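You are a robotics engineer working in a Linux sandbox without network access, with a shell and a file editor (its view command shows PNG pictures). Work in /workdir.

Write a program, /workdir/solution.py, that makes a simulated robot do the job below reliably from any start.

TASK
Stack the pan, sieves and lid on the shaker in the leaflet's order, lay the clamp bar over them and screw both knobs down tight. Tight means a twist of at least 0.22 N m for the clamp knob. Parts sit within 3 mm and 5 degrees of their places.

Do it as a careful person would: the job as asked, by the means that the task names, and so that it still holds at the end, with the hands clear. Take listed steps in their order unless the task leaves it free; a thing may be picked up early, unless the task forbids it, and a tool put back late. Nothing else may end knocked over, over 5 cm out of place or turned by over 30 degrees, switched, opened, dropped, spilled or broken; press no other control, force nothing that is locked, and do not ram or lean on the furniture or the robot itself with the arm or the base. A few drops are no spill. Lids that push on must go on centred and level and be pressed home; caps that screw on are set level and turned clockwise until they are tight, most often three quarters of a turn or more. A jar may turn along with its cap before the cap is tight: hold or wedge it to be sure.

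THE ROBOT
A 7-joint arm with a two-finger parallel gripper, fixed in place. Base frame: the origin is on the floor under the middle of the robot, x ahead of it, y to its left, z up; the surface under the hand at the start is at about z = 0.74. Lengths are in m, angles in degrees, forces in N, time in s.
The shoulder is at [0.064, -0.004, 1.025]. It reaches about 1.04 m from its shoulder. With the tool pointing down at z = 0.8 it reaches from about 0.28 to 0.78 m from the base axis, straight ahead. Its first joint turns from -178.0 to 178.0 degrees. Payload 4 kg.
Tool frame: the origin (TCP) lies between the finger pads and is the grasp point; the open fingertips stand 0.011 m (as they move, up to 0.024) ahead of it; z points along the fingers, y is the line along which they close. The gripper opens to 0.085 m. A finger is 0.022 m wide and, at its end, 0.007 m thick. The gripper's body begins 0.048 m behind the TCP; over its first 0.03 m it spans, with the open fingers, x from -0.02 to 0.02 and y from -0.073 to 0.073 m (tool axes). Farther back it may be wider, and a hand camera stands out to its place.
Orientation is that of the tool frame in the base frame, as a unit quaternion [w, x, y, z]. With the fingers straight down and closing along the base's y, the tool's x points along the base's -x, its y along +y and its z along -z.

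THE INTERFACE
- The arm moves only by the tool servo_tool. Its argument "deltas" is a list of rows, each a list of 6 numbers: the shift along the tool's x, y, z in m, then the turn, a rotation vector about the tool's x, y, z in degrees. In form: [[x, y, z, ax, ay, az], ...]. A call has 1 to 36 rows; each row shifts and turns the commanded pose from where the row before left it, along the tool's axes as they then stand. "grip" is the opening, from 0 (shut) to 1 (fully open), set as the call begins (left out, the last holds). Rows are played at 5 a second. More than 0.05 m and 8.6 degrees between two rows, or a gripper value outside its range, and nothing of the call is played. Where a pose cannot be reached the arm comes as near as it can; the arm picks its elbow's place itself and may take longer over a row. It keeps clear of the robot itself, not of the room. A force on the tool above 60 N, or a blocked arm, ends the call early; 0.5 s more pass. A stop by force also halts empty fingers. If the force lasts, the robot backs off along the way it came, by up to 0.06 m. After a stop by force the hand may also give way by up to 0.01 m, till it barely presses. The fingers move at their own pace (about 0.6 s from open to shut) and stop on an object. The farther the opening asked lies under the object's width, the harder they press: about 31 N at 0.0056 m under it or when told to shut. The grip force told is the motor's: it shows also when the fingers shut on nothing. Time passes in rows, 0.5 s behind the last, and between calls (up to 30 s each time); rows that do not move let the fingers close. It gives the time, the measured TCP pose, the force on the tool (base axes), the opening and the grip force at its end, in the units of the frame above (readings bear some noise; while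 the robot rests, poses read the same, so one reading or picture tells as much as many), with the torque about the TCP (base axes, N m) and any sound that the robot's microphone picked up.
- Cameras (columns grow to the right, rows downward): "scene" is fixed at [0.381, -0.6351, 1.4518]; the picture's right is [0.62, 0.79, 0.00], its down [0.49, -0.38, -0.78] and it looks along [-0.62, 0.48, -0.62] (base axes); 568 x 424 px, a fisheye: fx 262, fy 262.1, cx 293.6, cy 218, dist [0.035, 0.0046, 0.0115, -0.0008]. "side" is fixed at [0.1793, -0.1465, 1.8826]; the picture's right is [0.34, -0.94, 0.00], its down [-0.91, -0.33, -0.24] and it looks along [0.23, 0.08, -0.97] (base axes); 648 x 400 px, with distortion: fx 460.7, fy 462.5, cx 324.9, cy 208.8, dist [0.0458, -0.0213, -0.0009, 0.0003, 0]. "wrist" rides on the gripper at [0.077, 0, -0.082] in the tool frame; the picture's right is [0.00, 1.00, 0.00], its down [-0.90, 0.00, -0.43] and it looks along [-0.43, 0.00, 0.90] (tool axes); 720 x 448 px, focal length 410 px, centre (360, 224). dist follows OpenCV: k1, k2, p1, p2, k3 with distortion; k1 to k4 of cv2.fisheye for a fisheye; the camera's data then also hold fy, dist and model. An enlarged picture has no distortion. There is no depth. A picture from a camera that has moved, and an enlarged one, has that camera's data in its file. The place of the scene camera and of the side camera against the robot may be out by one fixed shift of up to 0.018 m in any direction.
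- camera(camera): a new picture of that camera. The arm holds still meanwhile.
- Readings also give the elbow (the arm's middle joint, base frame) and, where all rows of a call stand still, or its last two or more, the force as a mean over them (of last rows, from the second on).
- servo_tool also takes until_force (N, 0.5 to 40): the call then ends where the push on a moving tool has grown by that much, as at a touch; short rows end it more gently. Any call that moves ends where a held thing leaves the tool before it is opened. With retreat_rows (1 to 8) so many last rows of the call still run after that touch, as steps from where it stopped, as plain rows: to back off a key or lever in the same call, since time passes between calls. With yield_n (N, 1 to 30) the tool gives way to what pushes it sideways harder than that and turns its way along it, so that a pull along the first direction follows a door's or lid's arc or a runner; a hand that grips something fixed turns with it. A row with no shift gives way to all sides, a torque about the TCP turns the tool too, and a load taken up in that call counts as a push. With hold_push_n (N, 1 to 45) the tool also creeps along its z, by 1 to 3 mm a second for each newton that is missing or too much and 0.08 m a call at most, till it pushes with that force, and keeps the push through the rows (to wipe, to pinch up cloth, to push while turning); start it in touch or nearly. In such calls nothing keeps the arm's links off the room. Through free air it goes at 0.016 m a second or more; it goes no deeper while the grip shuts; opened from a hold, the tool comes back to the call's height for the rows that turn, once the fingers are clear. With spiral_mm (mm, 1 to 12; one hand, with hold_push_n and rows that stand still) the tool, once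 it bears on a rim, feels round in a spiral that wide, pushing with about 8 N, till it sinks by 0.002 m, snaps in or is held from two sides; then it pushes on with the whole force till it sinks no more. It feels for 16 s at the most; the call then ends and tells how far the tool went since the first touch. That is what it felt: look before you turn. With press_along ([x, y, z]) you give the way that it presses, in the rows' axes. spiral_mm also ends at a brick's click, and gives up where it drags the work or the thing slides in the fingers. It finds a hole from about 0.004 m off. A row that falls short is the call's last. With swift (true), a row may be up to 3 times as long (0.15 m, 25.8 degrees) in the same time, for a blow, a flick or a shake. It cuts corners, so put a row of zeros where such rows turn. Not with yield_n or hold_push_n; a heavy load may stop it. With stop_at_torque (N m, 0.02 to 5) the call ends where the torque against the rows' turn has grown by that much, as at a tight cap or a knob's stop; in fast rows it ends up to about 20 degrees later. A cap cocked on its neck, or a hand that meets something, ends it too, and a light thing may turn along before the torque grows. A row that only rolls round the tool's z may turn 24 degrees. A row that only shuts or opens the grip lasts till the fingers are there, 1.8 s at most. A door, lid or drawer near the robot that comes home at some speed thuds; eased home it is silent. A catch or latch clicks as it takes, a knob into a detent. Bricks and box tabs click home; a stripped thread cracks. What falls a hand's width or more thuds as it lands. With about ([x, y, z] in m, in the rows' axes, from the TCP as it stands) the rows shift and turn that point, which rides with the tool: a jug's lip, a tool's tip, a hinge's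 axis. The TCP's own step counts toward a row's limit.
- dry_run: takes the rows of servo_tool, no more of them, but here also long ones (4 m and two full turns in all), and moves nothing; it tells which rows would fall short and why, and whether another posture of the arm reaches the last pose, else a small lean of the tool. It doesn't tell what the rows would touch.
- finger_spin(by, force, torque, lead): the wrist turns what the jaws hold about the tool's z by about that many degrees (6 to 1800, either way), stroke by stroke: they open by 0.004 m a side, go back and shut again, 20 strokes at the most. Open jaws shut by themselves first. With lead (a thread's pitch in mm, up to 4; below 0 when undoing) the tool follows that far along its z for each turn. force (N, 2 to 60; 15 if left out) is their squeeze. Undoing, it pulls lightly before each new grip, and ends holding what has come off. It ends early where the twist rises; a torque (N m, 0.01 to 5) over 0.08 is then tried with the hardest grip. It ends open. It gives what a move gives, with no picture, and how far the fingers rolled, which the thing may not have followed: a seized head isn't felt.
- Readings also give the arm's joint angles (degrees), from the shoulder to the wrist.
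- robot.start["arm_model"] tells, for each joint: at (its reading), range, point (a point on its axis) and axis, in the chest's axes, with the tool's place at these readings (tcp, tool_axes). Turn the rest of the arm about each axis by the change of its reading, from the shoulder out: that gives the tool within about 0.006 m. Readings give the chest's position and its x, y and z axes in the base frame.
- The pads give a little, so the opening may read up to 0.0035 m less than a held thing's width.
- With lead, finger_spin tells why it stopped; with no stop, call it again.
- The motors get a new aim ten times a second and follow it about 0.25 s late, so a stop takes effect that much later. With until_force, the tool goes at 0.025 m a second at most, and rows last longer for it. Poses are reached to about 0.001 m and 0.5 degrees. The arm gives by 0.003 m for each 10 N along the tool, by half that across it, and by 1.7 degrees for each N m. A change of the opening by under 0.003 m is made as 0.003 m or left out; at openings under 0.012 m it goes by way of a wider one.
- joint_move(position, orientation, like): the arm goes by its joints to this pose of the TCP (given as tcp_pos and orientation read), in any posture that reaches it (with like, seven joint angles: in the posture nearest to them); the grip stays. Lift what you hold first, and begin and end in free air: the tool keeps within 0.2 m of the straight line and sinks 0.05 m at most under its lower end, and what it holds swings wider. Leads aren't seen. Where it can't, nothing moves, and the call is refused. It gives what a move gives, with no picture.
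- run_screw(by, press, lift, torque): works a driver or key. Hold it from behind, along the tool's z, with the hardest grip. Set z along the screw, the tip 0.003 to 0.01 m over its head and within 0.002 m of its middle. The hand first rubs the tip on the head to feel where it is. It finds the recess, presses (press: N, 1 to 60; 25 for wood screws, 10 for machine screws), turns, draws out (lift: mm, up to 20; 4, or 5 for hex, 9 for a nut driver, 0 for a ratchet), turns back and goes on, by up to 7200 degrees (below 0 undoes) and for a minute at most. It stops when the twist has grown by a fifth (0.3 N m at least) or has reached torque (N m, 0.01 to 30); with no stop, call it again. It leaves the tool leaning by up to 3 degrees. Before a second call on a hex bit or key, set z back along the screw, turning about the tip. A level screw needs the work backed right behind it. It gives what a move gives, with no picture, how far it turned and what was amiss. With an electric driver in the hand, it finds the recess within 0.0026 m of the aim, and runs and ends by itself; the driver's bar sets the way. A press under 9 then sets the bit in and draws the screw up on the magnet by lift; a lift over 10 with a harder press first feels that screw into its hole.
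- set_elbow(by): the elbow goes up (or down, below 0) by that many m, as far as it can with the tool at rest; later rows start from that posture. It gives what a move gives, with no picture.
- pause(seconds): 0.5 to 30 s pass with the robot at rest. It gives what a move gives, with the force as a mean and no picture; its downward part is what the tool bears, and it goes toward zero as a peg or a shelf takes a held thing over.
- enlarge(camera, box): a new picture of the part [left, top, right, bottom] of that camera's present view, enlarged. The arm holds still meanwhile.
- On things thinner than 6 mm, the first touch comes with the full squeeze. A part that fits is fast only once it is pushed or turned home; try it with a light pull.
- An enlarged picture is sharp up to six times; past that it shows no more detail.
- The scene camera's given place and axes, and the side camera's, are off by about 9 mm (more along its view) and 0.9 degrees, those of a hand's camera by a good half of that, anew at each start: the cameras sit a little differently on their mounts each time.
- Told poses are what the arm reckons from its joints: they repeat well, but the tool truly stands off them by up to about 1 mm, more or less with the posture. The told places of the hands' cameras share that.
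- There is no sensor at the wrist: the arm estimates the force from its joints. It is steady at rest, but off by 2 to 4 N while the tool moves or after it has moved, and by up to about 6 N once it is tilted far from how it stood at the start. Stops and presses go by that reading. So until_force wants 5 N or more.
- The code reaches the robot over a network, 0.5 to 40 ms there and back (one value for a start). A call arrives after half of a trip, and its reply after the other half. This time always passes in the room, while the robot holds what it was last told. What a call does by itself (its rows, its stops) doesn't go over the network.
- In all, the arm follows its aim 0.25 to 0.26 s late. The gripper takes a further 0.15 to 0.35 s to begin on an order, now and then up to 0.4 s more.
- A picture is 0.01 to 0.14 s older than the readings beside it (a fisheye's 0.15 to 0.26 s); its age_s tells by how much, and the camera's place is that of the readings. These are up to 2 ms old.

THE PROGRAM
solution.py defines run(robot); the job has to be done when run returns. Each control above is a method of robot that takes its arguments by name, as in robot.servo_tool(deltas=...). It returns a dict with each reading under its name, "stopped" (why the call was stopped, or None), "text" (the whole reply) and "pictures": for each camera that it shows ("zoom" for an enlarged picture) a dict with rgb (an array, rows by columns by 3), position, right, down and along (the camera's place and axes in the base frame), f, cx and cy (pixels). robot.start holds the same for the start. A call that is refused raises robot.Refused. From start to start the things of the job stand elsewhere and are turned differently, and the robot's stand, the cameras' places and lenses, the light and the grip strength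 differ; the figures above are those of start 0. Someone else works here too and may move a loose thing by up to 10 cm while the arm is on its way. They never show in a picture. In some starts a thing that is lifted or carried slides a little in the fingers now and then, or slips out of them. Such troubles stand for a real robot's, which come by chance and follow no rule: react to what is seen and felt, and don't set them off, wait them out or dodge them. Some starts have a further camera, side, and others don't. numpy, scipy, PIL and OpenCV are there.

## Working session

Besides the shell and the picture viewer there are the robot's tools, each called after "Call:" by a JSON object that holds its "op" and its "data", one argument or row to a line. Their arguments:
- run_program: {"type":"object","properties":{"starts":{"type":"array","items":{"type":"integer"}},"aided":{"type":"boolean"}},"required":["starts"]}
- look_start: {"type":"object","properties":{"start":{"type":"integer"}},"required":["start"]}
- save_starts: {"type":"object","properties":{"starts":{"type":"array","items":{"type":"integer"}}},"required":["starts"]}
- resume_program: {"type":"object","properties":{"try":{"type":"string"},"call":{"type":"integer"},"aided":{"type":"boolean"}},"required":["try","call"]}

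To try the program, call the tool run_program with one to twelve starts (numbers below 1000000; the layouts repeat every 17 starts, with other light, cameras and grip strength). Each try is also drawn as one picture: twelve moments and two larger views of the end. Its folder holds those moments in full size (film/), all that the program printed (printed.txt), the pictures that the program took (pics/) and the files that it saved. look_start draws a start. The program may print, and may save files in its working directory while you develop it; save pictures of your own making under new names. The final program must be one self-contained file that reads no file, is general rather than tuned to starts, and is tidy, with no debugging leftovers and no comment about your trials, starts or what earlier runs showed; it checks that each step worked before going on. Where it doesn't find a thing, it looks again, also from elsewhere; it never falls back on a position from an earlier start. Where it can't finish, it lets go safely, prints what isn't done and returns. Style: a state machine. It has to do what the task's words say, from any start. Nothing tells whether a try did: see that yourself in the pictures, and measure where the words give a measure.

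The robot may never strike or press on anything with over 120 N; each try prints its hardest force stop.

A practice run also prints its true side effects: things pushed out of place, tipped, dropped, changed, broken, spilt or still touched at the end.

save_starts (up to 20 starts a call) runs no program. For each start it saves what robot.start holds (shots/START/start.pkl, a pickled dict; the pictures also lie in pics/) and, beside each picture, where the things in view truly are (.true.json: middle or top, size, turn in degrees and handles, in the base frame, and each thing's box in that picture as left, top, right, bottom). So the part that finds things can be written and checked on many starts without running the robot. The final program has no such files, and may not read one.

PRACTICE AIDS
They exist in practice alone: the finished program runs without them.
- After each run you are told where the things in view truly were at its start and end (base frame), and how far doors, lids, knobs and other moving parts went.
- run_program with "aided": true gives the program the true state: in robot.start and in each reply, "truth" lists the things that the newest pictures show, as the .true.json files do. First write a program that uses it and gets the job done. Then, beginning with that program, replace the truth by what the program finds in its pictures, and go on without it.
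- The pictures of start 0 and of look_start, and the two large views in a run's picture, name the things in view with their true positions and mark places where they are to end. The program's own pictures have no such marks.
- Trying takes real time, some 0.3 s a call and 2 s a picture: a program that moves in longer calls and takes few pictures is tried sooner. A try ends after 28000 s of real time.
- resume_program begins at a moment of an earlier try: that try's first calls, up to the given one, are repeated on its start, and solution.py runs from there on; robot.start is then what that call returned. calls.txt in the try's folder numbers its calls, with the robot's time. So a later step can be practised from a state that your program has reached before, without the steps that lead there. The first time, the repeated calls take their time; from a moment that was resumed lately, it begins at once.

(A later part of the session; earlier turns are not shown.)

```bash
cd /workdir; cat src/c_find.py
```

```text
# ---------------------------------------------------------------- outlines

def joined(*edges):
    return tuple(np.concatenate(column) for column in zip(*edges))


def arc(eye, radius, height, side=0, centre=(0.0, 0.0), count=60):
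    """A level circle, or its half that faces the eye (side 1) or faces away (side -1)."""
    points, tangents, out = circle(radius, height, centre, count)
    chosen = side * ((eye - points) * out).sum(1) >= 0
    return points[chosen], tangents[chosen]


def flanks(eye, radius, low, high, centre=(0.0, 0.0), count=8):
    """The two lines in which an upright cylinder is outlined."""
    across = np.cross(UP, np.r_[eye[:2] - centre, 0])
    across *= radius / (np.linalg.norm(across) + 1e-9)
    return joined(*(segment(np.r_[centre, low] + side * across, np.r_[centre, high] + side * across, count)
                    for side in (-1, 1)))


def rectangle(half, height, count=16):
    x, y = half
    ring = [(x, y, height), (-x, y, height), (-x, -y, height), (x, -y, height)]
    return joined(*(segment(ring[i - 1], ring[i], count if i % 2 else max(4, int(count * y / x))) for i in range(4)))


def passing(eye, points, height):
    """How far from the axis the rays from these points to the eye pass a level plane."""
    return np.linalg.norm((points + (eye - points) * (height - points[:, 2:]) / (eye[2] - points[:, 2:]))[:, :2], axis=1)


def foot_outline(eye, top):
    """Pan, sieve or lid from below."""
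    step, tangents = arc(eye, RIM_OUT, SIEVE_FOOT, count=90)
    shown = passing(eye, step, 0.0) > FOOT_RADIUS + 0.001
    return joined(arc(eye, FOOT_RADIUS, 0.0, count=90), (step[shown], tangents[shown]), arc(eye, RIM_OUT, top, 1))


def pan_outline(eye):
    if eye[2] < 0:
        return foot_outline(eye, SIEVE_HIGH)
    return joined(arc(eye, RIM_OUT, SIEVE_HIGH - 0.001, -1, count=90), arc(eye, RIM_IN, SIEVE_HIGH, count=90),
                  arc(eye, RIM_OUT, SIEVE_FOOT - 0.0004, 1, count=90))


def sieve_outline(eye):
    if eye[2] < 0:
        return joined(pan_outline(eye), arc(eye, MESH_RADIUS, 0.0))
    mesh, tangents = arc(eye, MESH_RADIUS, MESH_HIGH)
    shown = passing(eye, mesh, SIEVE_HIGH) < RIM_IN - 0.002
    return joined(pan_outline(eye), (mesh[shown], tangents[shown]))


def lid_outline(eye):
    if eye[2] < 0:
        return foot_outline(eye, LID_DISC)
    return joined(arc(eye, LID_RADIUS, LID_DISC, count=90), arc(eye, LID_CAP, LID_HIGH, count=24),
                  arc(eye, LID_GRIP - 0.0003, LID_DISC - 0.0005, 1, count=24))


def bar_outline(eye):
    face = BAR_HIGH if eye[2] > 0 else 0.0
    holes = [arc(eye, BAR_HOLE, face, 0, (side * ROD_SPAN, 0), 16) for side in (-1, 1)]
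    return joined(rectangle(BAR_HALF, face, 24), arc(eye, BAR_EYE, face, count=30), *holes)


def knob_outline(eye):
    _, forward, out = circle(1.0, count=72)
    angle = 6 * np.arctan2(out[:, 1:2], out[:, :1])
    radius = KNOB_RADIUS + KNOB_LOBE * np.cos(angle)
    points, tangents = radius * out, radius * forward - 6 * KNOB_LOBE * np.sin(angle) * out
    tangents /= np.linalg.norm(tangents, axis=1, keepdims=True)
    near = ((eye - points) * np.cross(tangents, UP)).sum(1, keepdims=True) > 0
    points += np.where(near == (eye[2] > 0), KNOB_HUB * UP, (KNOB_HIGH - 0.0012) * UP - 0.0007 * out)
    hub, along = joined(arc(eye, HUB_RADIUS, 0.0, int(eye[2] > 0), count=36), flanks(eye, HUB_RADIUS, 0.0, KNOB_HUB, count=6))
    shown = (eye[2] < KNOB_HUB) | (passing(eye, hub, KNOB_HUB) > KNOB_RADIUS + 2 * KNOB_LOBE)
    edges = [(points, tangents), (hub[shown], along[shown])]
    if abs(eye[2]) > 0.3 * np.linalg.norm(eye):
        rings = ((KNOB_BORE, KNOB_HIGH), (KNOB_BRASS, KNOB_HIGH)) if eye[2] > 0 else ((KNOB_BORE, 0.0),)
        edges += [arc(eye, *ring, count=24) for ring in rings]
    if abs(eye[2]) < 0.6 * np.linalg.norm(eye):
        edges.append(flanks(eye, KNOB_RADIUS + KNOB_LOBE / 2, KNOB_HUB, KNOB_HIGH - 0.0012))
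    return joined(*edges)


def shaker_outline(eye):
    rods = [flanks(eye, ROD_RADIUS, PLATE + 0.02, ROD_TOP, (side * ROD_SPAN, 0), 16) for side in (-1, 1)]
    return joined(arc(eye, SEAT_OUT, SEAT_TOP, -1), arc(eye, SEAT_OUT, PLATE, 1), arc(eye, SEAT_IN, SEAT_TOP, 1),
                  arc(eye, SEAT_IN, PLATE, -1), rectangle(PLATE_HALF, PLATE), *rods)


def on_leaflet(across, up):
    """A point of the leaflet's face, by its shares of the width from the left and of the length from the foot."""
    slope = np.radians(LEAFLET_SLOPE)
    return np.stack([up * LEAFLET_LONG * np.cos(slope), (0.5 - across) * LEAFLET_WIDE, up * LEAFLET_LONG * np.sin(slope)], -1)


def leaflet_solid(pose):
    return carried(frame(pose), np.r_[corners((0, LEAFLET_DEEP), (-LEAFLET_WIDE / 2, LEAFLET_WIDE / 2), (0,)),
                                      [on_leaflet(0, 1), on_leaflet(1, 1)]])


def rod_solids(pose):
    return [carried(frame(pose), prism(*size, (side * ROD_SPAN, 0))) for side in (-1, 1)
            for size in ((ROD_RADIUS, PLATE, ROD_TOP), (COLLAR_RADIUS, COLLAR_TOP - 0.01, COLLAR_TOP))]


def shaker_solids(pose):
    body = np.r_[corners((-0.1, 0.1), (-0.078, 0.078), (0, 0.04)), corners((-0.118, 0.118), (-0.055, 0.055), (0,)),
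                 corners((-0.09, 0.09), (-0.055, 0.055), (SEAT_TOP,))]
    return [carried(frame(pose), body), *rod_solids(pose)]


# ---------------------------------------------------------------- the shaker and the leaflet

def find_shaker(views, bench):
    """The shaker's pose on the bench, with its x axis through the rods; None if it is not seen."""
    masks = [view.clear_of() for view in views]
    chart = Chart(views, masks, WORK_AREA, bench + SEAT_TOP - 0.002)
    light, teal = chart.mean(lambda view: view.light), chart.mean(lambda view: view.like(TEAL))
    dark = np.minimum(chart.in_ring(light, 0.02, 0.033), chart.in_ring(light, 0.047, 0.053)) - chart.in_ring(light, 0.038, 0.043)
    score = dark.clip(0, 0.5) * chart.in_ring(teal, 0.06, 0.11).clip(0, 0.2) * 10
    for place in chart.peaks(score, 0.15, 0.05):
        collars, _, out = circle(ROD_SPAN, bench + COLLAR_TOP - 0.003, place, 180)
        brass = sum(view.read(cv2.blur(view.like(BRASS) * (1 - view.bench), (11, 11)), collars) for view in views)
        x, y, _ = out[(brass + np.roll(brass, 90)).argmax()]
        pose, share = fit_outline(views, masks, shaker_outline, [*place, bench, np.degrees(np.arctan2(y, x)), 0, 0],
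                                  [0.004, 0.004, 0, 4, 0, 0], 12)
        if share > 0.4:
            return pose
    return None


def find_leaflet(views, bench):
    """The pose of the middle of the leaflet's foot, with its x axis to the back; None if it is not seen."""
    masks = [view.clear_of() for view in views]
    chart = Chart(views, masks, WORK_AREA + [[0, -0.1], [0, 0.1]], bench, 0.004)
    wood = chart.mean(lambda view: view.bench)
    paper = chart.mean(lambda view: (1 - view.bench) * (view.light > -0.45))
    x, y = chart.offsets(LEAFLET_WIDE / 2 + 0.03)
    best = 0.0, None
    for heading in np.arange(-42.0, 42.1, 1.5):
        back, across = np.tensordot(turn(heading)[:2, :2].T, [x, y], 1)
        within, foot, front = np.abs(across) < LEAFLET_WIDE / 2, (back > 0) & (back < 0.012), (back < 0) & (back > -0.015)
        beside = ~within & foot & (np.abs(across) < LEAFLET_WIDE / 2 + 0.03)
        score = (chart.average(paper, within & foot) * chart.average(wood, within & front)
                 * (1 - 0.5 * chart.average(paper, beside)) * np.cos(np.radians(heading)) ** 2)
        if score.max() > best[0]:
            best = score.max(), np.array([*chart.peaks(score, 0.0, 2.0)[0], bench, heading, 0, 0])
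    return best[1] if best[0] > 0.3 else None


def find_top(views, bench):
    """The corners of the bench's top, as far as it is seen."""
    chart = Chart(views, [view.clear_of() for view in views], WORK_AREA, bench, 0.005)
    wood = cv2.morphologyEx(np.uint8(chart.mean(lambda view: view.bench) > 0.6), cv2.MORPH_OPEN, np.ones((5, 5)))
    outline = cv2.convexHull(max(cv2.findContours(wood, cv2.RETR_EXTERNAL, cv2.CHAIN_APPROX_SIMPLE)[0], key=cv2.contourArea))
    return chart.origin + chart.step * np.pad(outline[:, 0, ::-1], ((0, 0), (0, 1)))


def read_order(view, leaflet):
    """The sieves' colours in the order of the leaflet's panels 3 to 9; None if they are not clear."""
    across, up = np.meshgrid(np.linspace(-0.05, 0.05, 15), np.linspace(-0.04, 0.04, 11))
    panels = np.stack([on_leaflet(0.12 + 0.192 * (panel % 5) + across, 0.76 - 0.29 * (panel // 5) + up).reshape(-1, 3)
                       for panel in range(2, 2 + len(SIEVES))])
    hues = view.read(view.hue, carried(frame(leaflet), panels))
    shown = view.read(view.clear_of(), carried(frame(leaflet), panels))
    nearest = np.argmin([colour_miss(hues, colour) for colour in SIEVES.values()], 0)
    shares = np.stack([((nearest == index) * shown).mean(1) for index in range(len(SIEVES))], 1)
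    rows, columns = linear_sum_assignment(shares, maximize=True)
    return [list(SIEVES)[column] for column in columns] if shares[rows, columns].min() > 0.12 else None


# ---------------------------------------------------------------- loose parts

@dataclass(frozen=True, eq=False)
class Kind:
    """A shape of part, and how it is gripped."""
    outline: object
    solid: np.ndarray
    radius: float
    period: float       # the turn after which it looks the same; 0 if it is round
    waist: float        # from its foot up to where it is widest
    aside: float        # from its axis to the line of the grip
    tips: float         # from its foot up to the fingertips
    width: float        # the fingers' gap when they hold it
    opening: float      # their gap when they come and go
    cants: tuple = (0,)


SIEVE = Kind(sieve_outline, np.r_[prism(FOOT_RADIUS, 0, SIEVE_FOOT), prism(RIM_OUT, SIEVE_FOOT, SIEVE_HIGH)], RIM_OUT,
             period=0, waist=0.016, aside=0.0385, tips=0.012, width=0.0035, opening=0.02)
PAN = replace(SIEVE, outline=pan_outline)
LID = Kind(lid_outline, np.r_[prism(RIM_OUT, 0, LID_DISC), prism(LID_GRIP, LID_DISC, LID_HIGH)], RIM_OUT,
           period=0, waist=0.0085, aside=0.0, tips=0.014, width=0.018, opening=0.038)
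BAR = Kind(bar_outline, corners(*np.outer(BAR_HALF, (-1, 1)), (0, BAR_HIGH)), BAR_HALF[1],
           period=180, waist=0.006, aside=0.0, tips=0.002, width=0.032, opening=0.046, cants=(0, 5, -5, 10, -10, 15, -15))
KNOB = Kind(knob_outline, np.r_[prism(HUB_RADIUS, 0, KNOB_HUB), prism(KNOB_RADIUS + KNOB_LOBE, KNOB_HUB, KNOB_HIGH)],
            KNOB_RADIUS, period=60, waist=0.0154, aside=0.0, tips=0.007, width=0.0296, opening=0.046)


@dataclass
class Sighting:
    """A part as seen; doubts tells for each name that it may have how badly the name fits."""
    kind: Kind
    pose: np.ndarray
    share: float
    doubts: dict


def sampled(views, masks, image_of, points):
    """The median of what the views show at these points; None where too little of them is seen."""
    values = np.concatenate([view.read(image_of(view), points)[view.read(mask, points) > 0.9]
                             for view, mask in zip(views, masks)])
    return np.median(values, 0) if len(values) >= 0.25 * len(points) else None


def settle(views, masks, kind, pose):
    """Fits a part that stands about at this pose."""
    return fit_outline(views, masks, kind.outline, pose, [0.002, 0.002, 0.0005, 8 if kind.period else 0, 0, 0], 8)


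def fit_held(view, kind, hold):
    """Fits a part that lies about so in the fingers: it may have slid along the pads and turned between them."""
    pinch = view.tool @ frame([0, 0, 0.006 - tip_depth(kind.width), 0, 0, 0])
    spread, mask = [0.002, 0.0006, 0.002, 1.5, 3, 1.2 + max(kind.cants) / 8], view.clear_of()
    fits = {sunk: fit_outline([view], [mask], kind.outline, raised(pose_of(view.tool @ hold), -sunk), spread, 24, pinch)
            for sunk in (0.0, 0.005, 0.01)}
    return fits[max(fits, key=lambda sunk: fits[sunk][1] - 8 * sunk)]


def fit_near(views, kind, pose):
    """Fits a part that lies about at this pose, perhaps askew."""
    return fit_outline(views, [view.clear_of() for view in views], kind.outline, pose,
                       [0.003, 0.003, 0.003, {BAR: 2, KNOB: 8}.get(kind, 0), 3, 3], 24)


def fit_on_rod(view, pose):
    """Fits a knob that sits upright on its rod, at this pose or above it."""
    fits = [fit_outline([view], [view.clear_of()], knob_outline, raised(np.r_[pose[:3], heading, 0, 0], rise),
                        [0.0004, 0.0004, 0.003, 8, 0, 0], 12) for heading in (0, 20, 40) for rise in (0, 0.007, 0.014)]
    return max(fits, key=SECOND)


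def roughness(view):
    tone = np.sqrt(view.rgb[..., 1].astype(np.float32))
    return np.abs(cv2.GaussianBlur(tone, (0, 0), 0.6) - cv2.GaussianBlur(tone, (0, 0), 2.1))


def sieve_doubts(views, masks, pose):
    """Tells the sieves by the wall's colour, and the pan from the white sieve by its bright, smooth floor."""
    wall = carried(frame(pose), circle(0.0365, 0.016)[0])
    floor = carried(frame(pose), np.concatenate([circle(r, MESH_HIGH, count=20)[0] for r in (0.006, 0.012, 0.018, 0.022)]))
    hue, light = (sampled(views, masks, image_of, wall) for image_of in (lambda view: view.hue, lambda view: view.light))
    floor_light, rough = (sampled(views, masks, image_of, floor) for image_of in (lambda view: view.light, roughness))
    if hue is None or floor_light is None:
        return {}
    doubts = {f'{name} sieve': colour_miss(hue, colour) / 0.25 for name, colour in SIEVES.items()}
    meshed = np.clip((light - floor_light - 0.1) / 0.4, -0.6, 0.6) + np.clip(np.log(rough / 0.07) / 1.2, -0.6, 0.6)
    doubts['pan'] = doubts['white sieve'] + max(meshed, 0)
    doubts['white sieve'] += max(-meshed, 0)
    return doubts


def find_round(views, masks, area, floor):
    """Sieves, pan and lid that stand at this height."""
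    found = []
    chart = Chart(views, masks, area, floor + LID_DISC)
    light = chart.mean(lambda view: view.light)
    grip = (chart.in_ring(light, 0.022, 0.036) - chart.in_ring(light, 0.0, 0.008)) / 0.5
    for place in chart.peaks(chart.round_edges(0.0385, 0.0415) * grip.clip(0, 1), 0.35, 0.04):
        found.append(Sighting(LID, *settle(views, masks, LID, [*place, floor, 0, 0, 0]), {'lid': 0.0}))
    chart = Chart(views, masks, area, floor + SIEVE_HIGH)
    for place in chart.peaks(chart.round_edges(0.037, 0.041), 0.4, 0.012):
        pose, share = settle(views, masks, SIEVE, [*place, floor, 0, 0, 0])
        found.append(Sighting(SIEVE, pose, share, sieve_doubts(views, masks, pose)))
    return found


def find_knobs(views, masks, area, floor):
    chart = Chart(views, masks, area, floor + KNOB_HIGH)
    dark = chart.mean(lambda view: np.clip(-view.light / 0.4, 0, 1) * view.like(GREY))
    warm = chart.mean(lambda view: np.clip(view.hue[..., 0] - view.hue[..., 1], 0, 0.5) / 0.5)
    score = (chart.in_ring(dark, 0.008, 0.013) * (1 - chart.in_ring(dark, 0.024, 0.03))
             * np.minimum(1.5 * chart.in_ring(warm, 0.004, 0.006), 1))
    return [Sighting(KNOB, *max((settle(views, masks, KNOB, [*place, floor, heading, 0, 0]) for heading in (0, 20, 40)),
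                                key=SECOND), {'knob': 0.0}) for place in chart.peaks(score, 0.25, 0.025)]


def find_bars(views, masks, area, floor):
    chart = Chart(views, masks, area, floor + BAR_HIGH - 0.002)
    teal = cv2.morphologyEx(np.uint8(chart.mean(lambda view: view.like(TEAL)) > 0.4), cv2.MORPH_OPEN, np.ones((3, 3)))
    teal = cv2.morphologyEx(teal, cv2.MORPH_CLOSE, np.ones((9, 9)))
    found = []
    for contour in cv2.findContours(teal, cv2.RETR_EXTERNAL, cv2.CHAIN_APPROX_SIMPLE)[0]:
        box = chart.origin[:2] + chart.step * cv2.boxPoints(cv2.minAreaRect(contour))[:, ::-1]
        short, long = sorted((box[1] - box[0], box[2] - box[1]), key=np.linalg.norm)
        length, heading = np.linalg.norm(long), np.degrees(np.arctan2(long[1], long[0]))
        if 0.11 < length < 0.22 and 0.022 < np.linalg.norm(short) < 0.05:
            unseen = long * (BAR_HALF[0] / length - 0.5)
            fits = [settle(views, masks, BAR, [*(box.mean(0) + side * unseen), floor, heading, 0, 0]) for side in (0, -1, 1)]
            found.append(Sighting(BAR, *max(fits, key=SECOND), {'bar': 0.0}))
    return found


def on_wood(views, masks, sighting):
    """Whether a fair part of what lies round a sighting is the bench."""
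    around = carried(frame(sighting.pose), circle(sighting.kind.radius + 0.018)[0])
    wood = np.concatenate([view.read(view.bench, around)[view.read(mask, around) > 0.9] for view, mask in zip(views, masks)])
    return len(wood) > 0 and wood.mean() > 0.25


def find_parts(views, masks, area, floor):
    """The parts that stand upright at this height; of two that would overlap, the one that fits better."""
    found = [sighting for finder in (find_round, find_knobs, find_bars) for sighting in finder(views, masks, area, floor)]
    kept = []
    for one in sorted(found, key=lambda sighting: -sighting.share):
        apart = all(np.linalg.norm(one.pose[:2] - other.pose[:2]) > 0.8 * (one.kind.radius + other.kind.radius) for other in kept)
        if apart and one.share > (0.5 if one.kind is KNOB else 0.43) and on_wood(views, masks, one):
            kept.append(one)
    return kept


# ---------------------------------------------------------------- parts that have fallen

def evidence_of(view, kind, colour, known, top):
    """From -1 to 1 for each pixel: how much it speaks for a part of this colour, and not for the known solids."""
    like, bare = view.like(colour), view.bench
    if kind is KNOB:
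        like, bare = np.maximum(like * np.clip(-view.light / 0.4, 0, 1), view.like(BRASS)), bare * (view.light > -0.75)
    bare = cv2.morphologyEx(np.uint8(bare), cv2.MORPH_OPEN, np.ones((5, 5)))
    evidence = np.where(bare, -1.0, np.where(view.clear_of(known) > 0, 0.4 + 0.6 * like, 0.8 * like - 0.4))
    return cv2.GaussianBlur(np.float32(evidence) * (view.clear_of() - view.clear_of([top])), (0, 0), 1.5)


def fill_silhouettes(views, evidences, kind, middle, bench):
    """The pose near this place whose silhouettes cover most evidence, and that evidence per area of the part."""
    chance, hull = np.random.default_rng(0), ConvexHull(kind.solid - kind.waist * UP)
    a, b, c = hull.points[hull.simplices].transpose(1, 0, 2)
    areas = np.linalg.norm(np.cross(b - a, c - a), axis=1)
    faces = np.searchsorted(np.cumsum(areas) / areas.sum(), np.linspace(0.001, 0.999, 240))
    surface = np.einsum('pk,pkx->px', chance.dirichlet((1, 1, 1), len(faces)), hull.points[hull.simplices[faces]])
    places, turns = np.tile(middle, (2500, 1)), Rotation.from_quat(chance.normal(size=(2500, 4)))
    for scatter in np.geomspace(0.3, 0.02, 12):
        places = places + chance.normal(size=places.shape) * scatter * np.abs(kind.solid).max()
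        turns = Rotation.from_rotvec(chance.normal(size=places.shape) * scatter) * turns
        axes = turns.as_matrix()
        points = surface @ axes.transpose(0, 2, 1)
        places[:, 2] = np.maximum(places[:, 2], bench - points[..., 2].min(1))
        scores = 0.0
        for view, evidence in zip(views, evidences):
            sight = (view.eye - middle) / np.linalg.norm(view.eye - middle)
            facing = np.abs(sight @ axes @ hull.equations[faces, :3].T)
            scores = scores + 2 * (facing * view.read(evidence, points + places[:, None])).mean(1) / len(views)
        best = np.argsort(-scores)[:100].repeat(15)
        places, turns = places[best], turns[best]
    matrix = np.eye(4)
    matrix[:3, :3], matrix[:3, 3] = turns[0].as_matrix(), places[0]
    return pose_of(matrix @ frame([0, 0, -kind.waist, 0, 0, 0])), scores.max()


def find_fallen(views, kind, colour, known, top, area, levels):
    """Looks for a part in any attitude, on the bench's top or on these levels. Returns its pose and share."""
    bench, overturned = top[0, 2], frame([0, 0, kind.solid[:, 2].max(), 0, 0, 180])
    evidences = {view: evidence_of(view, kind, colour, known, top) for view in views}
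    masks = {view: view.clear_of() for view in views}
    room, blobs = Room(known, bench), []
    for level in (bench, *levels):
        chart = Chart(views, masks.values(), area, level + 0.015, 0.002)
        layer = chart.mean(evidences.get)
        inside = chart.in_ring(layer, 0, 0.9 * kind.radius).clip(0)
        score = inside * (1 - chart.in_ring(layer, 1.4 * kind.radius, 2 * kind.radius))
        blobs += [np.r_[place, level + 0.015] for place in chart.peaks(score, 0.15, 2 * kind.radius)[:3]]
    best = None, 0.0
    for blob in blobs:
        near = [view for view in views if view.read(masks[view], blob[None])[0] > 0.5]
        if len(near) < 2:
            continue
        pose, cover = fill_silhouettes(near, [evidences[view] for view in near], kind, blob, bench)
        middle = carried(frame(pose), kind.waist * UP)
        standing = frame([*middle[:2], bench, pose[3], 0, 0])
        guesses = frame(pose), frame(pose) @ overturned, standing, standing @ overturned
        for guess, spin in product(guesses if cover > 0.2 else (), (0, 20, 40) if kind is KNOB else (0,)):
            pose, share = fit_near(near, kind, pose_of(guess @ frame([0, 0, 0, spin, 0, 0])))
            if share > 0.4:
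                pose, share = fit_near(near, kind, pose)
            if kind is BAR and tilt_of(pose) > 90:
                pose = pose_of(frame(pose) @ overturned)
            solid = carried(frame(pose), kind.solid)
            if share > best[1] and solid[:, 2].min() > bench - 0.004 and room.distance(solid.mean(0)[None]) > 0.004:
                best = pose, share
        if best[1] > 0.75:
            break
    return best
```

```bash
cd /workdir; cat src/d_plan.py src/e_arm.py
```

```text
# ---------------------------------------------------------------- reach and clearance

SHOULDER, UPPER_ARM, FOREARM, HAND_LONG = np.array([0.06, 0.0, 1.025]), 0.4208, 0.3143, 0.3095
ROOMY, APPROACH, HIGH, EASY_REACH = 0.03, 0.08, 1.15, 0.42


def posture(pose):
    """The joint angles, elbow and wrist for a pose, with the elbow up; None if it is out of easy reach."""
    axes = turn(*pose[3:])
    wrist = pose[:3] + HAND_LONG * axes[:, 2]
    x, y, z = wrist - SHOULDER
    bend = np.arccos(np.clip((x * x + y * y + z * z - UPPER_ARM ** 2 - FOREARM ** 2) / (2 * UPPER_ARM * FOREARM), -1, 1))
    swing = np.arctan2(y, x)
    dip = np.arctan2(np.hypot(x, y), z) - np.arctan2(FOREARM * np.sin(bend), UPPER_ARM + FOREARM * np.cos(bend))
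    hand = turn(np.degrees(swing), -np.degrees(dip + bend)).T @ axes * [-1, 1, -1]
    joints = np.degrees([swing, dip, 0, bend, -np.arctan2(hand[1, 2], hand[0, 2]), np.arccos(np.clip(hand[2, 2], -1, 1)),
                         -np.arctan2(hand[2, 1], -hand[2, 0])])
    if not (16 < joints[3] < 141 and abs(joints[4]) < 120 and 15 < joints[5] < 114 and abs(joints[6]) < 168
            and np.hypot(x, y) > 0.1):
        return None
    return joints, SHOULDER + UPPER_ARM * turn(joints[0], -joints[1])[:, 2], wrist


def underside(elbow, wrist, steep):
    """Points under the arm's links. With a steeply leaning hand, the elbow may swing far out to either side."""
    if steep:
        axis = (wrist - SHOULDER) / np.linalg.norm(wrist - SHOULDER)
        elbow = SHOULDER + Rotation.from_rotvec(np.outer(np.linspace(-75, 75, 11), axis), degrees=True).apply(elbow - SHOULDER)
    return np.r_[np.linspace(SHOULDER, elbow, 20), np.linspace(elbow, wrist, 20)].reshape(-1, 3) - 0.055 * UP


def skin(points, spacing=0.01):
    """Points spread over the surface of the convex hull of these points."""
    cloud = []
    for a, b, c in points[ConvexHull(points).simplices]:
        count = int(max(np.linalg.norm(b - a), np.linalg.norm(c - a), np.linalg.norm(c - b)) / spacing * 1.5) + 2
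        u, v = np.triu_indices(count)
        cloud.append(a + np.outer(u, b - a) / (count - 1) + np.outer(count - 1 - v, c - a) / (count - 1))
    cloud = np.concatenate(cloud)
    return np.r_[points, cloud[np.unique(np.round(cloud / spacing), axis=0, return_index=True)[1]]]


@lru_cache(maxsize=None)
def hand_cloud(gap):
    """Points on the fingers, the gripper's body, the camera and its bracket."""
    body = [prism(0.04, 0.075, 0.16), prism(0.046, 0.16, 0.3), corners((0.03, 0.105), (-0.015, 0.015), (0.08, 0.127)),
            corners((0.03, 0.072), (-0.046, 0.046), (0.142, 0.175)), corners((-0.052, -0.03), (-0.02, 0.02), (0.083, 0.133))]
    return np.concatenate([skin(solid) for solid in finger_solids(gap) + body])


class Room:
    """Convex obstacles on the bench."""

    def __init__(self, solids, bench):
        self.bench = bench
        self.planes = [np.unique(ConvexHull(solid).equations.round(5), axis=0) for solid in solids]
        self.low = np.array([solid.min(0) for solid in solids]) - ROOMY
        self.high = np.array([solid.max(0) for solid in solids]) + ROOMY

    def distance(self, points):
        least = ROOMY
        for index in np.flatnonzero(((self.low < points.max(0)) & (self.high > points.min(0))).all(1)):
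            near = points[((points > self.low[index]) & (points < self.high[index])).all(1)]
            if len(near):
                least = min(least, (near @ self.planes[index][:, :3].T + self.planes[index][:, 3]).max(1).min())
        return least

    def clearance(self, poses, cloud):
        """The least distance of hand and arm from the obstacles, up to ROOMY; below 0 if a pose cannot be taken."""
        least = ROOMY
        for pose in poses:
            arm = posture(pose)
            if arm is None:
                return -1.0
            points = carried(frame(pose), cloud)
            least = min(least, self.distance(points), self.distance(underside(*arm[1:], steep=tilt_of(pose) > 42)))
            if least < 0 or points[:, 2].min() < self.bench - 0.003:
                return -1.0
        return least


def polar(pose):
    """A pose as radius, bearing, height, heading against the bearing, lean and cant."""
    bearing = np.degrees(np.arctan2(pose[1] - SHOULDER[1], pose[0] - SHOULDER[0]))
    return np.array([np.linalg.norm(pose[:2] - SHOULDER[:2]), bearing, pose[2], wrap(pose[3] - bearing), *pose[4:]])


def unpolar(place):
    return np.r_[SHOULDER[:2] + place[0] * turn(place[1])[:2, 0], place[2], place[1] + place[3], place[4:]]


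def sweep(start, end, stride, swivel, eased=False):
    """Poses from just after start to end, on an arc round the base that keeps the wrist within its range."""
    first, last = polar(start), polar(end)
    change = last - first
    length = np.linalg.norm([change[0], np.radians(change[1]) * max(first[0], last[0]), change[2]])
    angle = abs(change[1] + change[3]) + np.linalg.norm(change[4:])
    count = int(max(length / stride, angle / swivel) * (np.pi / 2 if eased else 1)) + 1
    shares = np.arange(1, count + 1) / count
    return [unpolar(first + share * change) for share in ((1 - np.cos(np.pi * shares)) / 2 if eased else shares)]


def lifted(pose, height, leeway=np.inf):
    """The pose at this height or above and so near the easiest reach, drawn in or out as far as the arm needs."""
    place = polar(pose)
    place[0], place[2] = np.clip(place[0], EASY_REACH - leeway, EASY_REACH + leeway), max(height, place[2])
    for shift in sorted(np.arange(-0.3, 0.15, 0.01), key=abs):
        moved = unpolar(place + [shift, 0, 0, 0, 0, 0])
        if posture(moved) is not None:
            return moved
    return unpolar(place)


def plan_route(room, cloud, start, goal):
    """The lowest way up, across and down that is as roomy as its ends allow; None if there is none."""
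    ends = [max(room.clearance([pose], cloud), 0.0) for pose in (start, goal)]
    best = -np.inf, None
    for leeway, height in product((np.inf, 0.12, 0.0), room.bench + np.arange(0.09, 0.46, 0.03)):
        way = [start, lifted(start, height, leeway), lifted(goal, height, leeway), goal]
        legs = [room.clearance(sweep(a, b, 0.012, 4), cloud) for a, b in zip(way, way[1:])]
        spare = min(legs[0] - 0.5 * ends[0], legs[1] - 0.8 * ROOMY, legs[2] - 0.5 * ends[1])
        if min(legs) > 0.002 and spare > best[0]:
            best = spare, way[1:]
        if best[0] >= 0:
            break
    return best[1]


def plan_low_route(room, cloud, start, goal):
    """A way for a load, which stays at its height for as long as it can and climbs only near the goal."""
    level = sweep(start, np.r_[goal[:2], start[2], goal[3:]], 0.012, 4)
    free = list(takewhile(lambda pose: room.clearance([pose], cloud) >= 0.8 * ROOMY, level))
    for via in free[:3:-2] if goal[2] > start[2] else ():
        if room.clearance(sweep(via, lifted(via, goal[2]), 0.02, 4), cloud) >= 0.8 * ROOMY:
            way = plan_route(room, cloud, via, goal)
            if way is not None:
                return [via, *way]
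            break
    return plan_route(room, cloud, start, goal)


# ---------------------------------------------------------------- grips

LEANS = (0, 10, -10, 20, -20, 28, -28, 36)
LEAN_BACK, LEAN_FORTH = -40, 55     # the most that the hand leans near the bench: the camera hinders it backwards
TIPS_OVER = 100                     # let go with less tilt than this, a part stays on its side or falls onto its foot
FULL_GAP = 0.085


@dataclass
class Grip:
    pose: np.ndarray
    width: float
    opening: float
    across: bool = False    # it spans a toppled part, which is to be set upright on the bench first


def grip_pose(kind, pose, heading, side, lean, cant):
    """The tool's pose that grips a part at these angles to it, with the fingertips at the kind's height."""
    sunk = 0.01 * abs(np.sin(np.radians(lean))) + (kind.opening / 2 - 0.003) * abs(np.sin(np.radians(cant)))
    pinch = np.r_[turn(heading) @ [0, side * kind.aside, kind.tips + 0.006 + sunk], heading, lean, cant]
    return pose_of(frame(pose) @ frame(backed(pinch, tip_depth(kind.width) - 0.006)))


def backed(pose, by):
    """The tool's pose drawn back along its own axis."""
    return np.r_[pose[:3] + by * turn(*pose[3:])[:, 2], pose[3:]]


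def hold_of(grip, pose):
    """A part's frame in the tool's, if the pads turn it halfway square to themselves."""
    pinch = frame([0, 0, -0.016, 0, 0, 0])
    hold = np.linalg.inv(frame(grip) @ pinch) @ frame(pose)
    askew = np.cross(hold[:3, 2] * [1, 0, 1], hold[:3, 2])
    hold[:3] = Rotation.from_rotvec(-askew / 2).as_matrix() @ hold[:3]
    return pinch @ hold


def crowding(clearance):
    return np.inf if clearance < 0.002 else 12 * max(1 - clearance / 0.018, 0) ** 2


def plan_seating(room, kind, hold, seat):
    """The turn of the seat about its axis at which the hand has most room to come down, and its cost."""
    best, options = (np.inf, None), []
    for heading in seat[3] + np.arange(0, 360, 180 if kind is BAR else 6):
        turned = np.r_[seat[:3], heading, 0, 0]
        tool = pose_of(frame(turned) @ np.linalg.inv(hold))
        options.append(((polar(tool)[3] / 120) ** 2, turned, tool))
    for cost, turned, tool in sorted(options, key=FIRST):
        if cost < best[0]:
            rises = np.arange(0, max(room.bench + ROD_TOP + 0.06 - tool[2], 0.05), 0.015)
            cost += crowding(room.clearance([raised(tool, rise) for rise in rises], hand_cloud(kind.opening)))
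            best = min(best, (cost, turned), key=FIRST)
    return best


def approach_cost(room, grip):
    way = [backed(grip.pose, by) for by in (0, 0.01, 0.025, 0.05, APPROACH)]
    return crowding(min(room.clearance(way, hand_cloud(grip.opening)), room.clearance(way[:1], hand_cloud(grip.width))))


def turning_cost(pose, now):
    """What speaks against a grip at this pose: a twisted wrist, and a hand that hovers elsewhere."""
    there = np.linalg.norm(backed(pose, APPROACH)[:3] - now[:3]) < 0.02 and abs(wrap(pose[3] - now[3])) < 15
    return (polar(pose)[3] / 120) ** 2 + (0 if there else 1)


def grips_to_seat(room, seat_room, kind, pose, seat, now):
    """The grips that are roomy both at the part and at its seat: first those that lean and turn least."""
    first = 0.0 if kind.period else polar(pose)[1] - pose[3]
    options = []
    for heading, side, lean, cant in product(first + np.arange(0, 360, kind.period or 15), (1, -1)[:1 + bool(kind.aside)],
                                             LEANS, kind.cants):
        tool = grip_pose(kind, pose, heading, side, lean, cant)
        if tilt_of(tool) < 50:
            cost = turning_cost(tool, now) + abs(lean) / 12 + abs(cant) / 3
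            options.append((cost, Grip(tool, kind.width, kind.opening), (side, lean)))
    checked, seatings = [], {}
    for cost, grip, manner in sorted(options, key=FIRST):
        while checked and checked[0][0] <= cost:
            yield checked.pop(0)[1]
        cost += approach_cost(room, grip)
        if cost < np.inf:
            if manner not in seatings:
                seatings[manner] = plan_seating(seat_room, kind, hold_of(grip.pose, pose), seat)[0]
            checked = sorted([*checked, (cost + seatings[manner], grip)], key=FIRST)
    yield from (grip for cost, grip in checked if cost < np.inf)


def grips_across(room, kind, pose, now):
    """The grips that span a toppled part: first those from which the hand can turn it most upright."""
    width, opening = 2 * kind.radius, min(2 * kind.radius + 0.014, FULL_GAP)
    fingers = np.concatenate(finger_solids(width) + finger_solids(opening))
    options = []
    for heading, lean in product(range(0, 360, 180 if kind is BAR else 12), range(LEAN_BACK, 190, 4)):
        tool = pose_of(frame(pose) @ frame(backed(np.array([0, 0, kind.waist, heading, lean, 0]), tip_depth(width) - 0.006)))
        if LEAN_BACK - 1 < tool[4] < 50 and abs(tool[5]) < 15:
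            tool[2] += max(room.bench + 0.0015 - carried(frame(tool), fingers)[:, 2].min(), 0)
            cost = max(lean, 20) / 10 if lean < LEAN_FORTH + TIPS_OVER else 30 + abs(tool[4]) / 10
            options.append((cost + turning_cost(tool, now) + abs(tool[5]) / 3, Grip(tool, width, opening, across=True)))
    options = [(cost + approach_cost(room, grip), grip) for cost, grip in options]
    yield from (grip for cost, grip in sorted(options, key=FIRST) if cost < np.inf)


def places_to_set_down(room, top, kind, hold, grip, now):
    """The tool's poses that set a held part on a free spot of the bench, the most upright and roomy first.

    A part that cannot be turned far enough is laid on its head, where the next grip may do better.
    """
    upright = wrap(np.degrees(np.arctan2(hold[0, 2], hold[2, 2])) - 90) + 90
    leans = [min(upright, LEAN_FORTH)] if upright < LEAN_FORTH + TIPS_OVER else []
    spots, edges = level_grid(*WORK_AREA, room.bench, 0.03).reshape(-1, 3), ConvexHull(top[:, :2]).equations
    inside = (spots[:, :2] @ edges[:, :2].T + edges[:, 2]).max(1) < -0.12
    spots = spots[inside & (np.linalg.norm(spots[:, :2] - SHOULDER[:2], axis=1) < 0.68)]

    def effort(pose):
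        return np.linalg.norm(pose[:2] - now[:2]) + 3 * abs(polar(pose)[0] - 0.5) + abs(wrap(pose[3] - now[3])) / 600

    for lean, margin in product([*leans, upright - 180] if upright > 120 else leans, (0.04, 0.015, -0.015)):
        load = carried(frame([0, 0, 0, 0, lean, 0]) @ hold, kind.solid)
        foot = np.r_[load[:, :2].mean(0), min(load[:, 2].min(), (hand_cloud(grip.opening) @ turn(0, lean)[2]).min())]
        around = skin(prism(np.abs(kind.solid[:, 0]).max() + margin, 0.01, SIEVE_HIGH), 0.02)
        poses = [np.r_[spot - turn(heading) @ foot, heading, lean, 0]
                 for spot in spots if room.distance(around + spot) >= ROOMY for heading in range(0, 360, 30)]
        yield from (pose for pose in sorted(poses, key=effort) if approach_cost(room, replace(grip, pose=pose)) < 1)


# ---------------------------------------------------------------- the arm

class Setback(Exception):
    """A step did not work as planned."""


class Arm:
    """Moves and pictures in terms of poses; every move starts from the measured pose."""
    MOST_ROWS, REST, LEAD_MM = 36, [[0.0] * 6] * 2, 1.25

    def __init__(self, robot):
        self.robot = robot
        self.note(robot.start)

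    def note(self, reply):
        w, *xyz = reply['orientation']
        self.tool = np.eye(4)
        self.tool[:3, :3], self.tool[:3, 3] = Rotation.from_quat([*xyz, w]).as_matrix() @ TOOL_DOWN, reply['tcp_pos']
        self.pose, self.gap, self.reply = pose_of(self.tool), reply['finger_gap'], reply

    def is_at(self, pose, within):
        twist = Rotation.from_matrix(self.tool[:3, :3].T @ turn(*pose[3:])).magnitude()
        return np.linalg.norm(pose[:3] - self.pose[:3]) < within and twist < 10 * within

    def follow(self, poses, **options):
        """Goes through these poses, one to a row. Returns why the arm stopped early, or None."""
        frames = [self.tool, *map(frame, poses)]
        steps = [np.linalg.inv(before) @ after for before, after in zip(frames, frames[1:])]
        rows = [[*(TOOL_DOWN @ step[:3, 3]), *(TOOL_DOWN @ Rotation.from_matrix(step[:3, :3]).as_rotvec(degrees=True))]
                for step in steps] + self.REST
        for first in range(0, len(rows), self.MOST_ROWS):
            self.note(self.robot.servo_tool(deltas=np.array(rows[first:first + self.MOST_ROWS]).tolist(), **options))
            if self.reply['stopped']:
                return self.reply['stopped']
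        return None

    def line(self, goal, stride):
        change = np.r_[goal[:3] - self.pose[:3], wrap(goal[3:] - self.pose[3:])]
        count = int(max(np.linalg.norm(change[:3]) / stride, np.linalg.norm(change[3:]) / 4)) + 1
        return [self.pose + change * row / count for row in range(1, count + 1)]

    def go(self, poses):
        stopped = self.follow(poses)
        if stopped or not self.is_at(poses[-1], 0.012):
            raise Setback(stopped or 'the arm fell short')

    def swing(self, goal):
        """A long move through free air."""
        self.go(sweep(self.pose, goal, 0.04, 7.5, eased=True))

    def slide(self, goal, stride=0.015):
        """A short, straight move through free air."""
        self.go(self.line(goal, stride))

    def touch(self, goal, stride, force):
        """A straight move that ends at a touch. Returns whether it was stopped."""
        return bool(self.follow(self.line(goal, stride), until_force=force))

    def feel_down(self):
        """Presses down lightly and feels round until what is held sinks into its place."""
        down = -TOOL_DOWN @ self.tool[2, :3]
        self.note(self.robot.servo_tool(deltas=self.REST, hold_push_n=8, spiral_mm=3, press_along=down.tolist()))

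    def set_gap(self, gap, rise=0.0):
        row = [*(TOOL_DOWN @ self.tool[2, :3] * rise).tolist(), 0.0, 0.0, 0.0]
        self.note(self.robot.servo_tool(deltas=[row, *self.REST * 2], grip=min(gap / FULL_GAP, 1.0)))

    def is_twisted(self):
        """Whether the joints have drifted from the posture that the plans count on."""
        joints = self.reply['joint angles']
        return joints[1] < -2 or abs(joints[2]) > 40 or joints[5] < 10 or posture(self.pose) is None

    def straighten(self):
        """Draws the arm in, with the elbow up and the tool upright. Only high above the bench."""
        goal = unpolar(np.array([0.36, np.clip(polar(self.pose)[1], -60, 60), max(self.pose[2], HIGH), 0, 0, 0]))
        x, y, z, w = Rotation.from_matrix(turn(*goal[3:]) @ TOOL_DOWN).as_quat()
        like = posture(np.r_[goal[:2], HIGH, goal[3:]])[0]
        self.note(self.robot.joint_move(position=goal[:3].tolist(), orientation=[w, x, y, z], like=like.tolist()))

    def spin(self, degrees, torque):
        """Screws on what is between the fingers. Returns whether the twist rose to the torque."""
        self.note(self.robot.finger_spin(by=degrees, force=20, torque=torque, lead=self.LEAD_MM))
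        stopped = self.reply['stopped'] or ''
        if stopped and 'torque' not in stopped:
            raise Setback(stopped)
        return bool(stopped)

    def roll(self, degrees):
        """Turns the hand clockwise about its own axis."""
        count = int(abs(degrees) / 12) + 1
        self.note(self.robot.servo_tool(deltas=[[0.0] * 5 + [float(degrees) / count]] * count + self.REST * 2))

    def view(self, mount):
        return View(self.robot.camera(camera='wrist')['pictures']['wrist'], self.tool, self.gap, mount)
```

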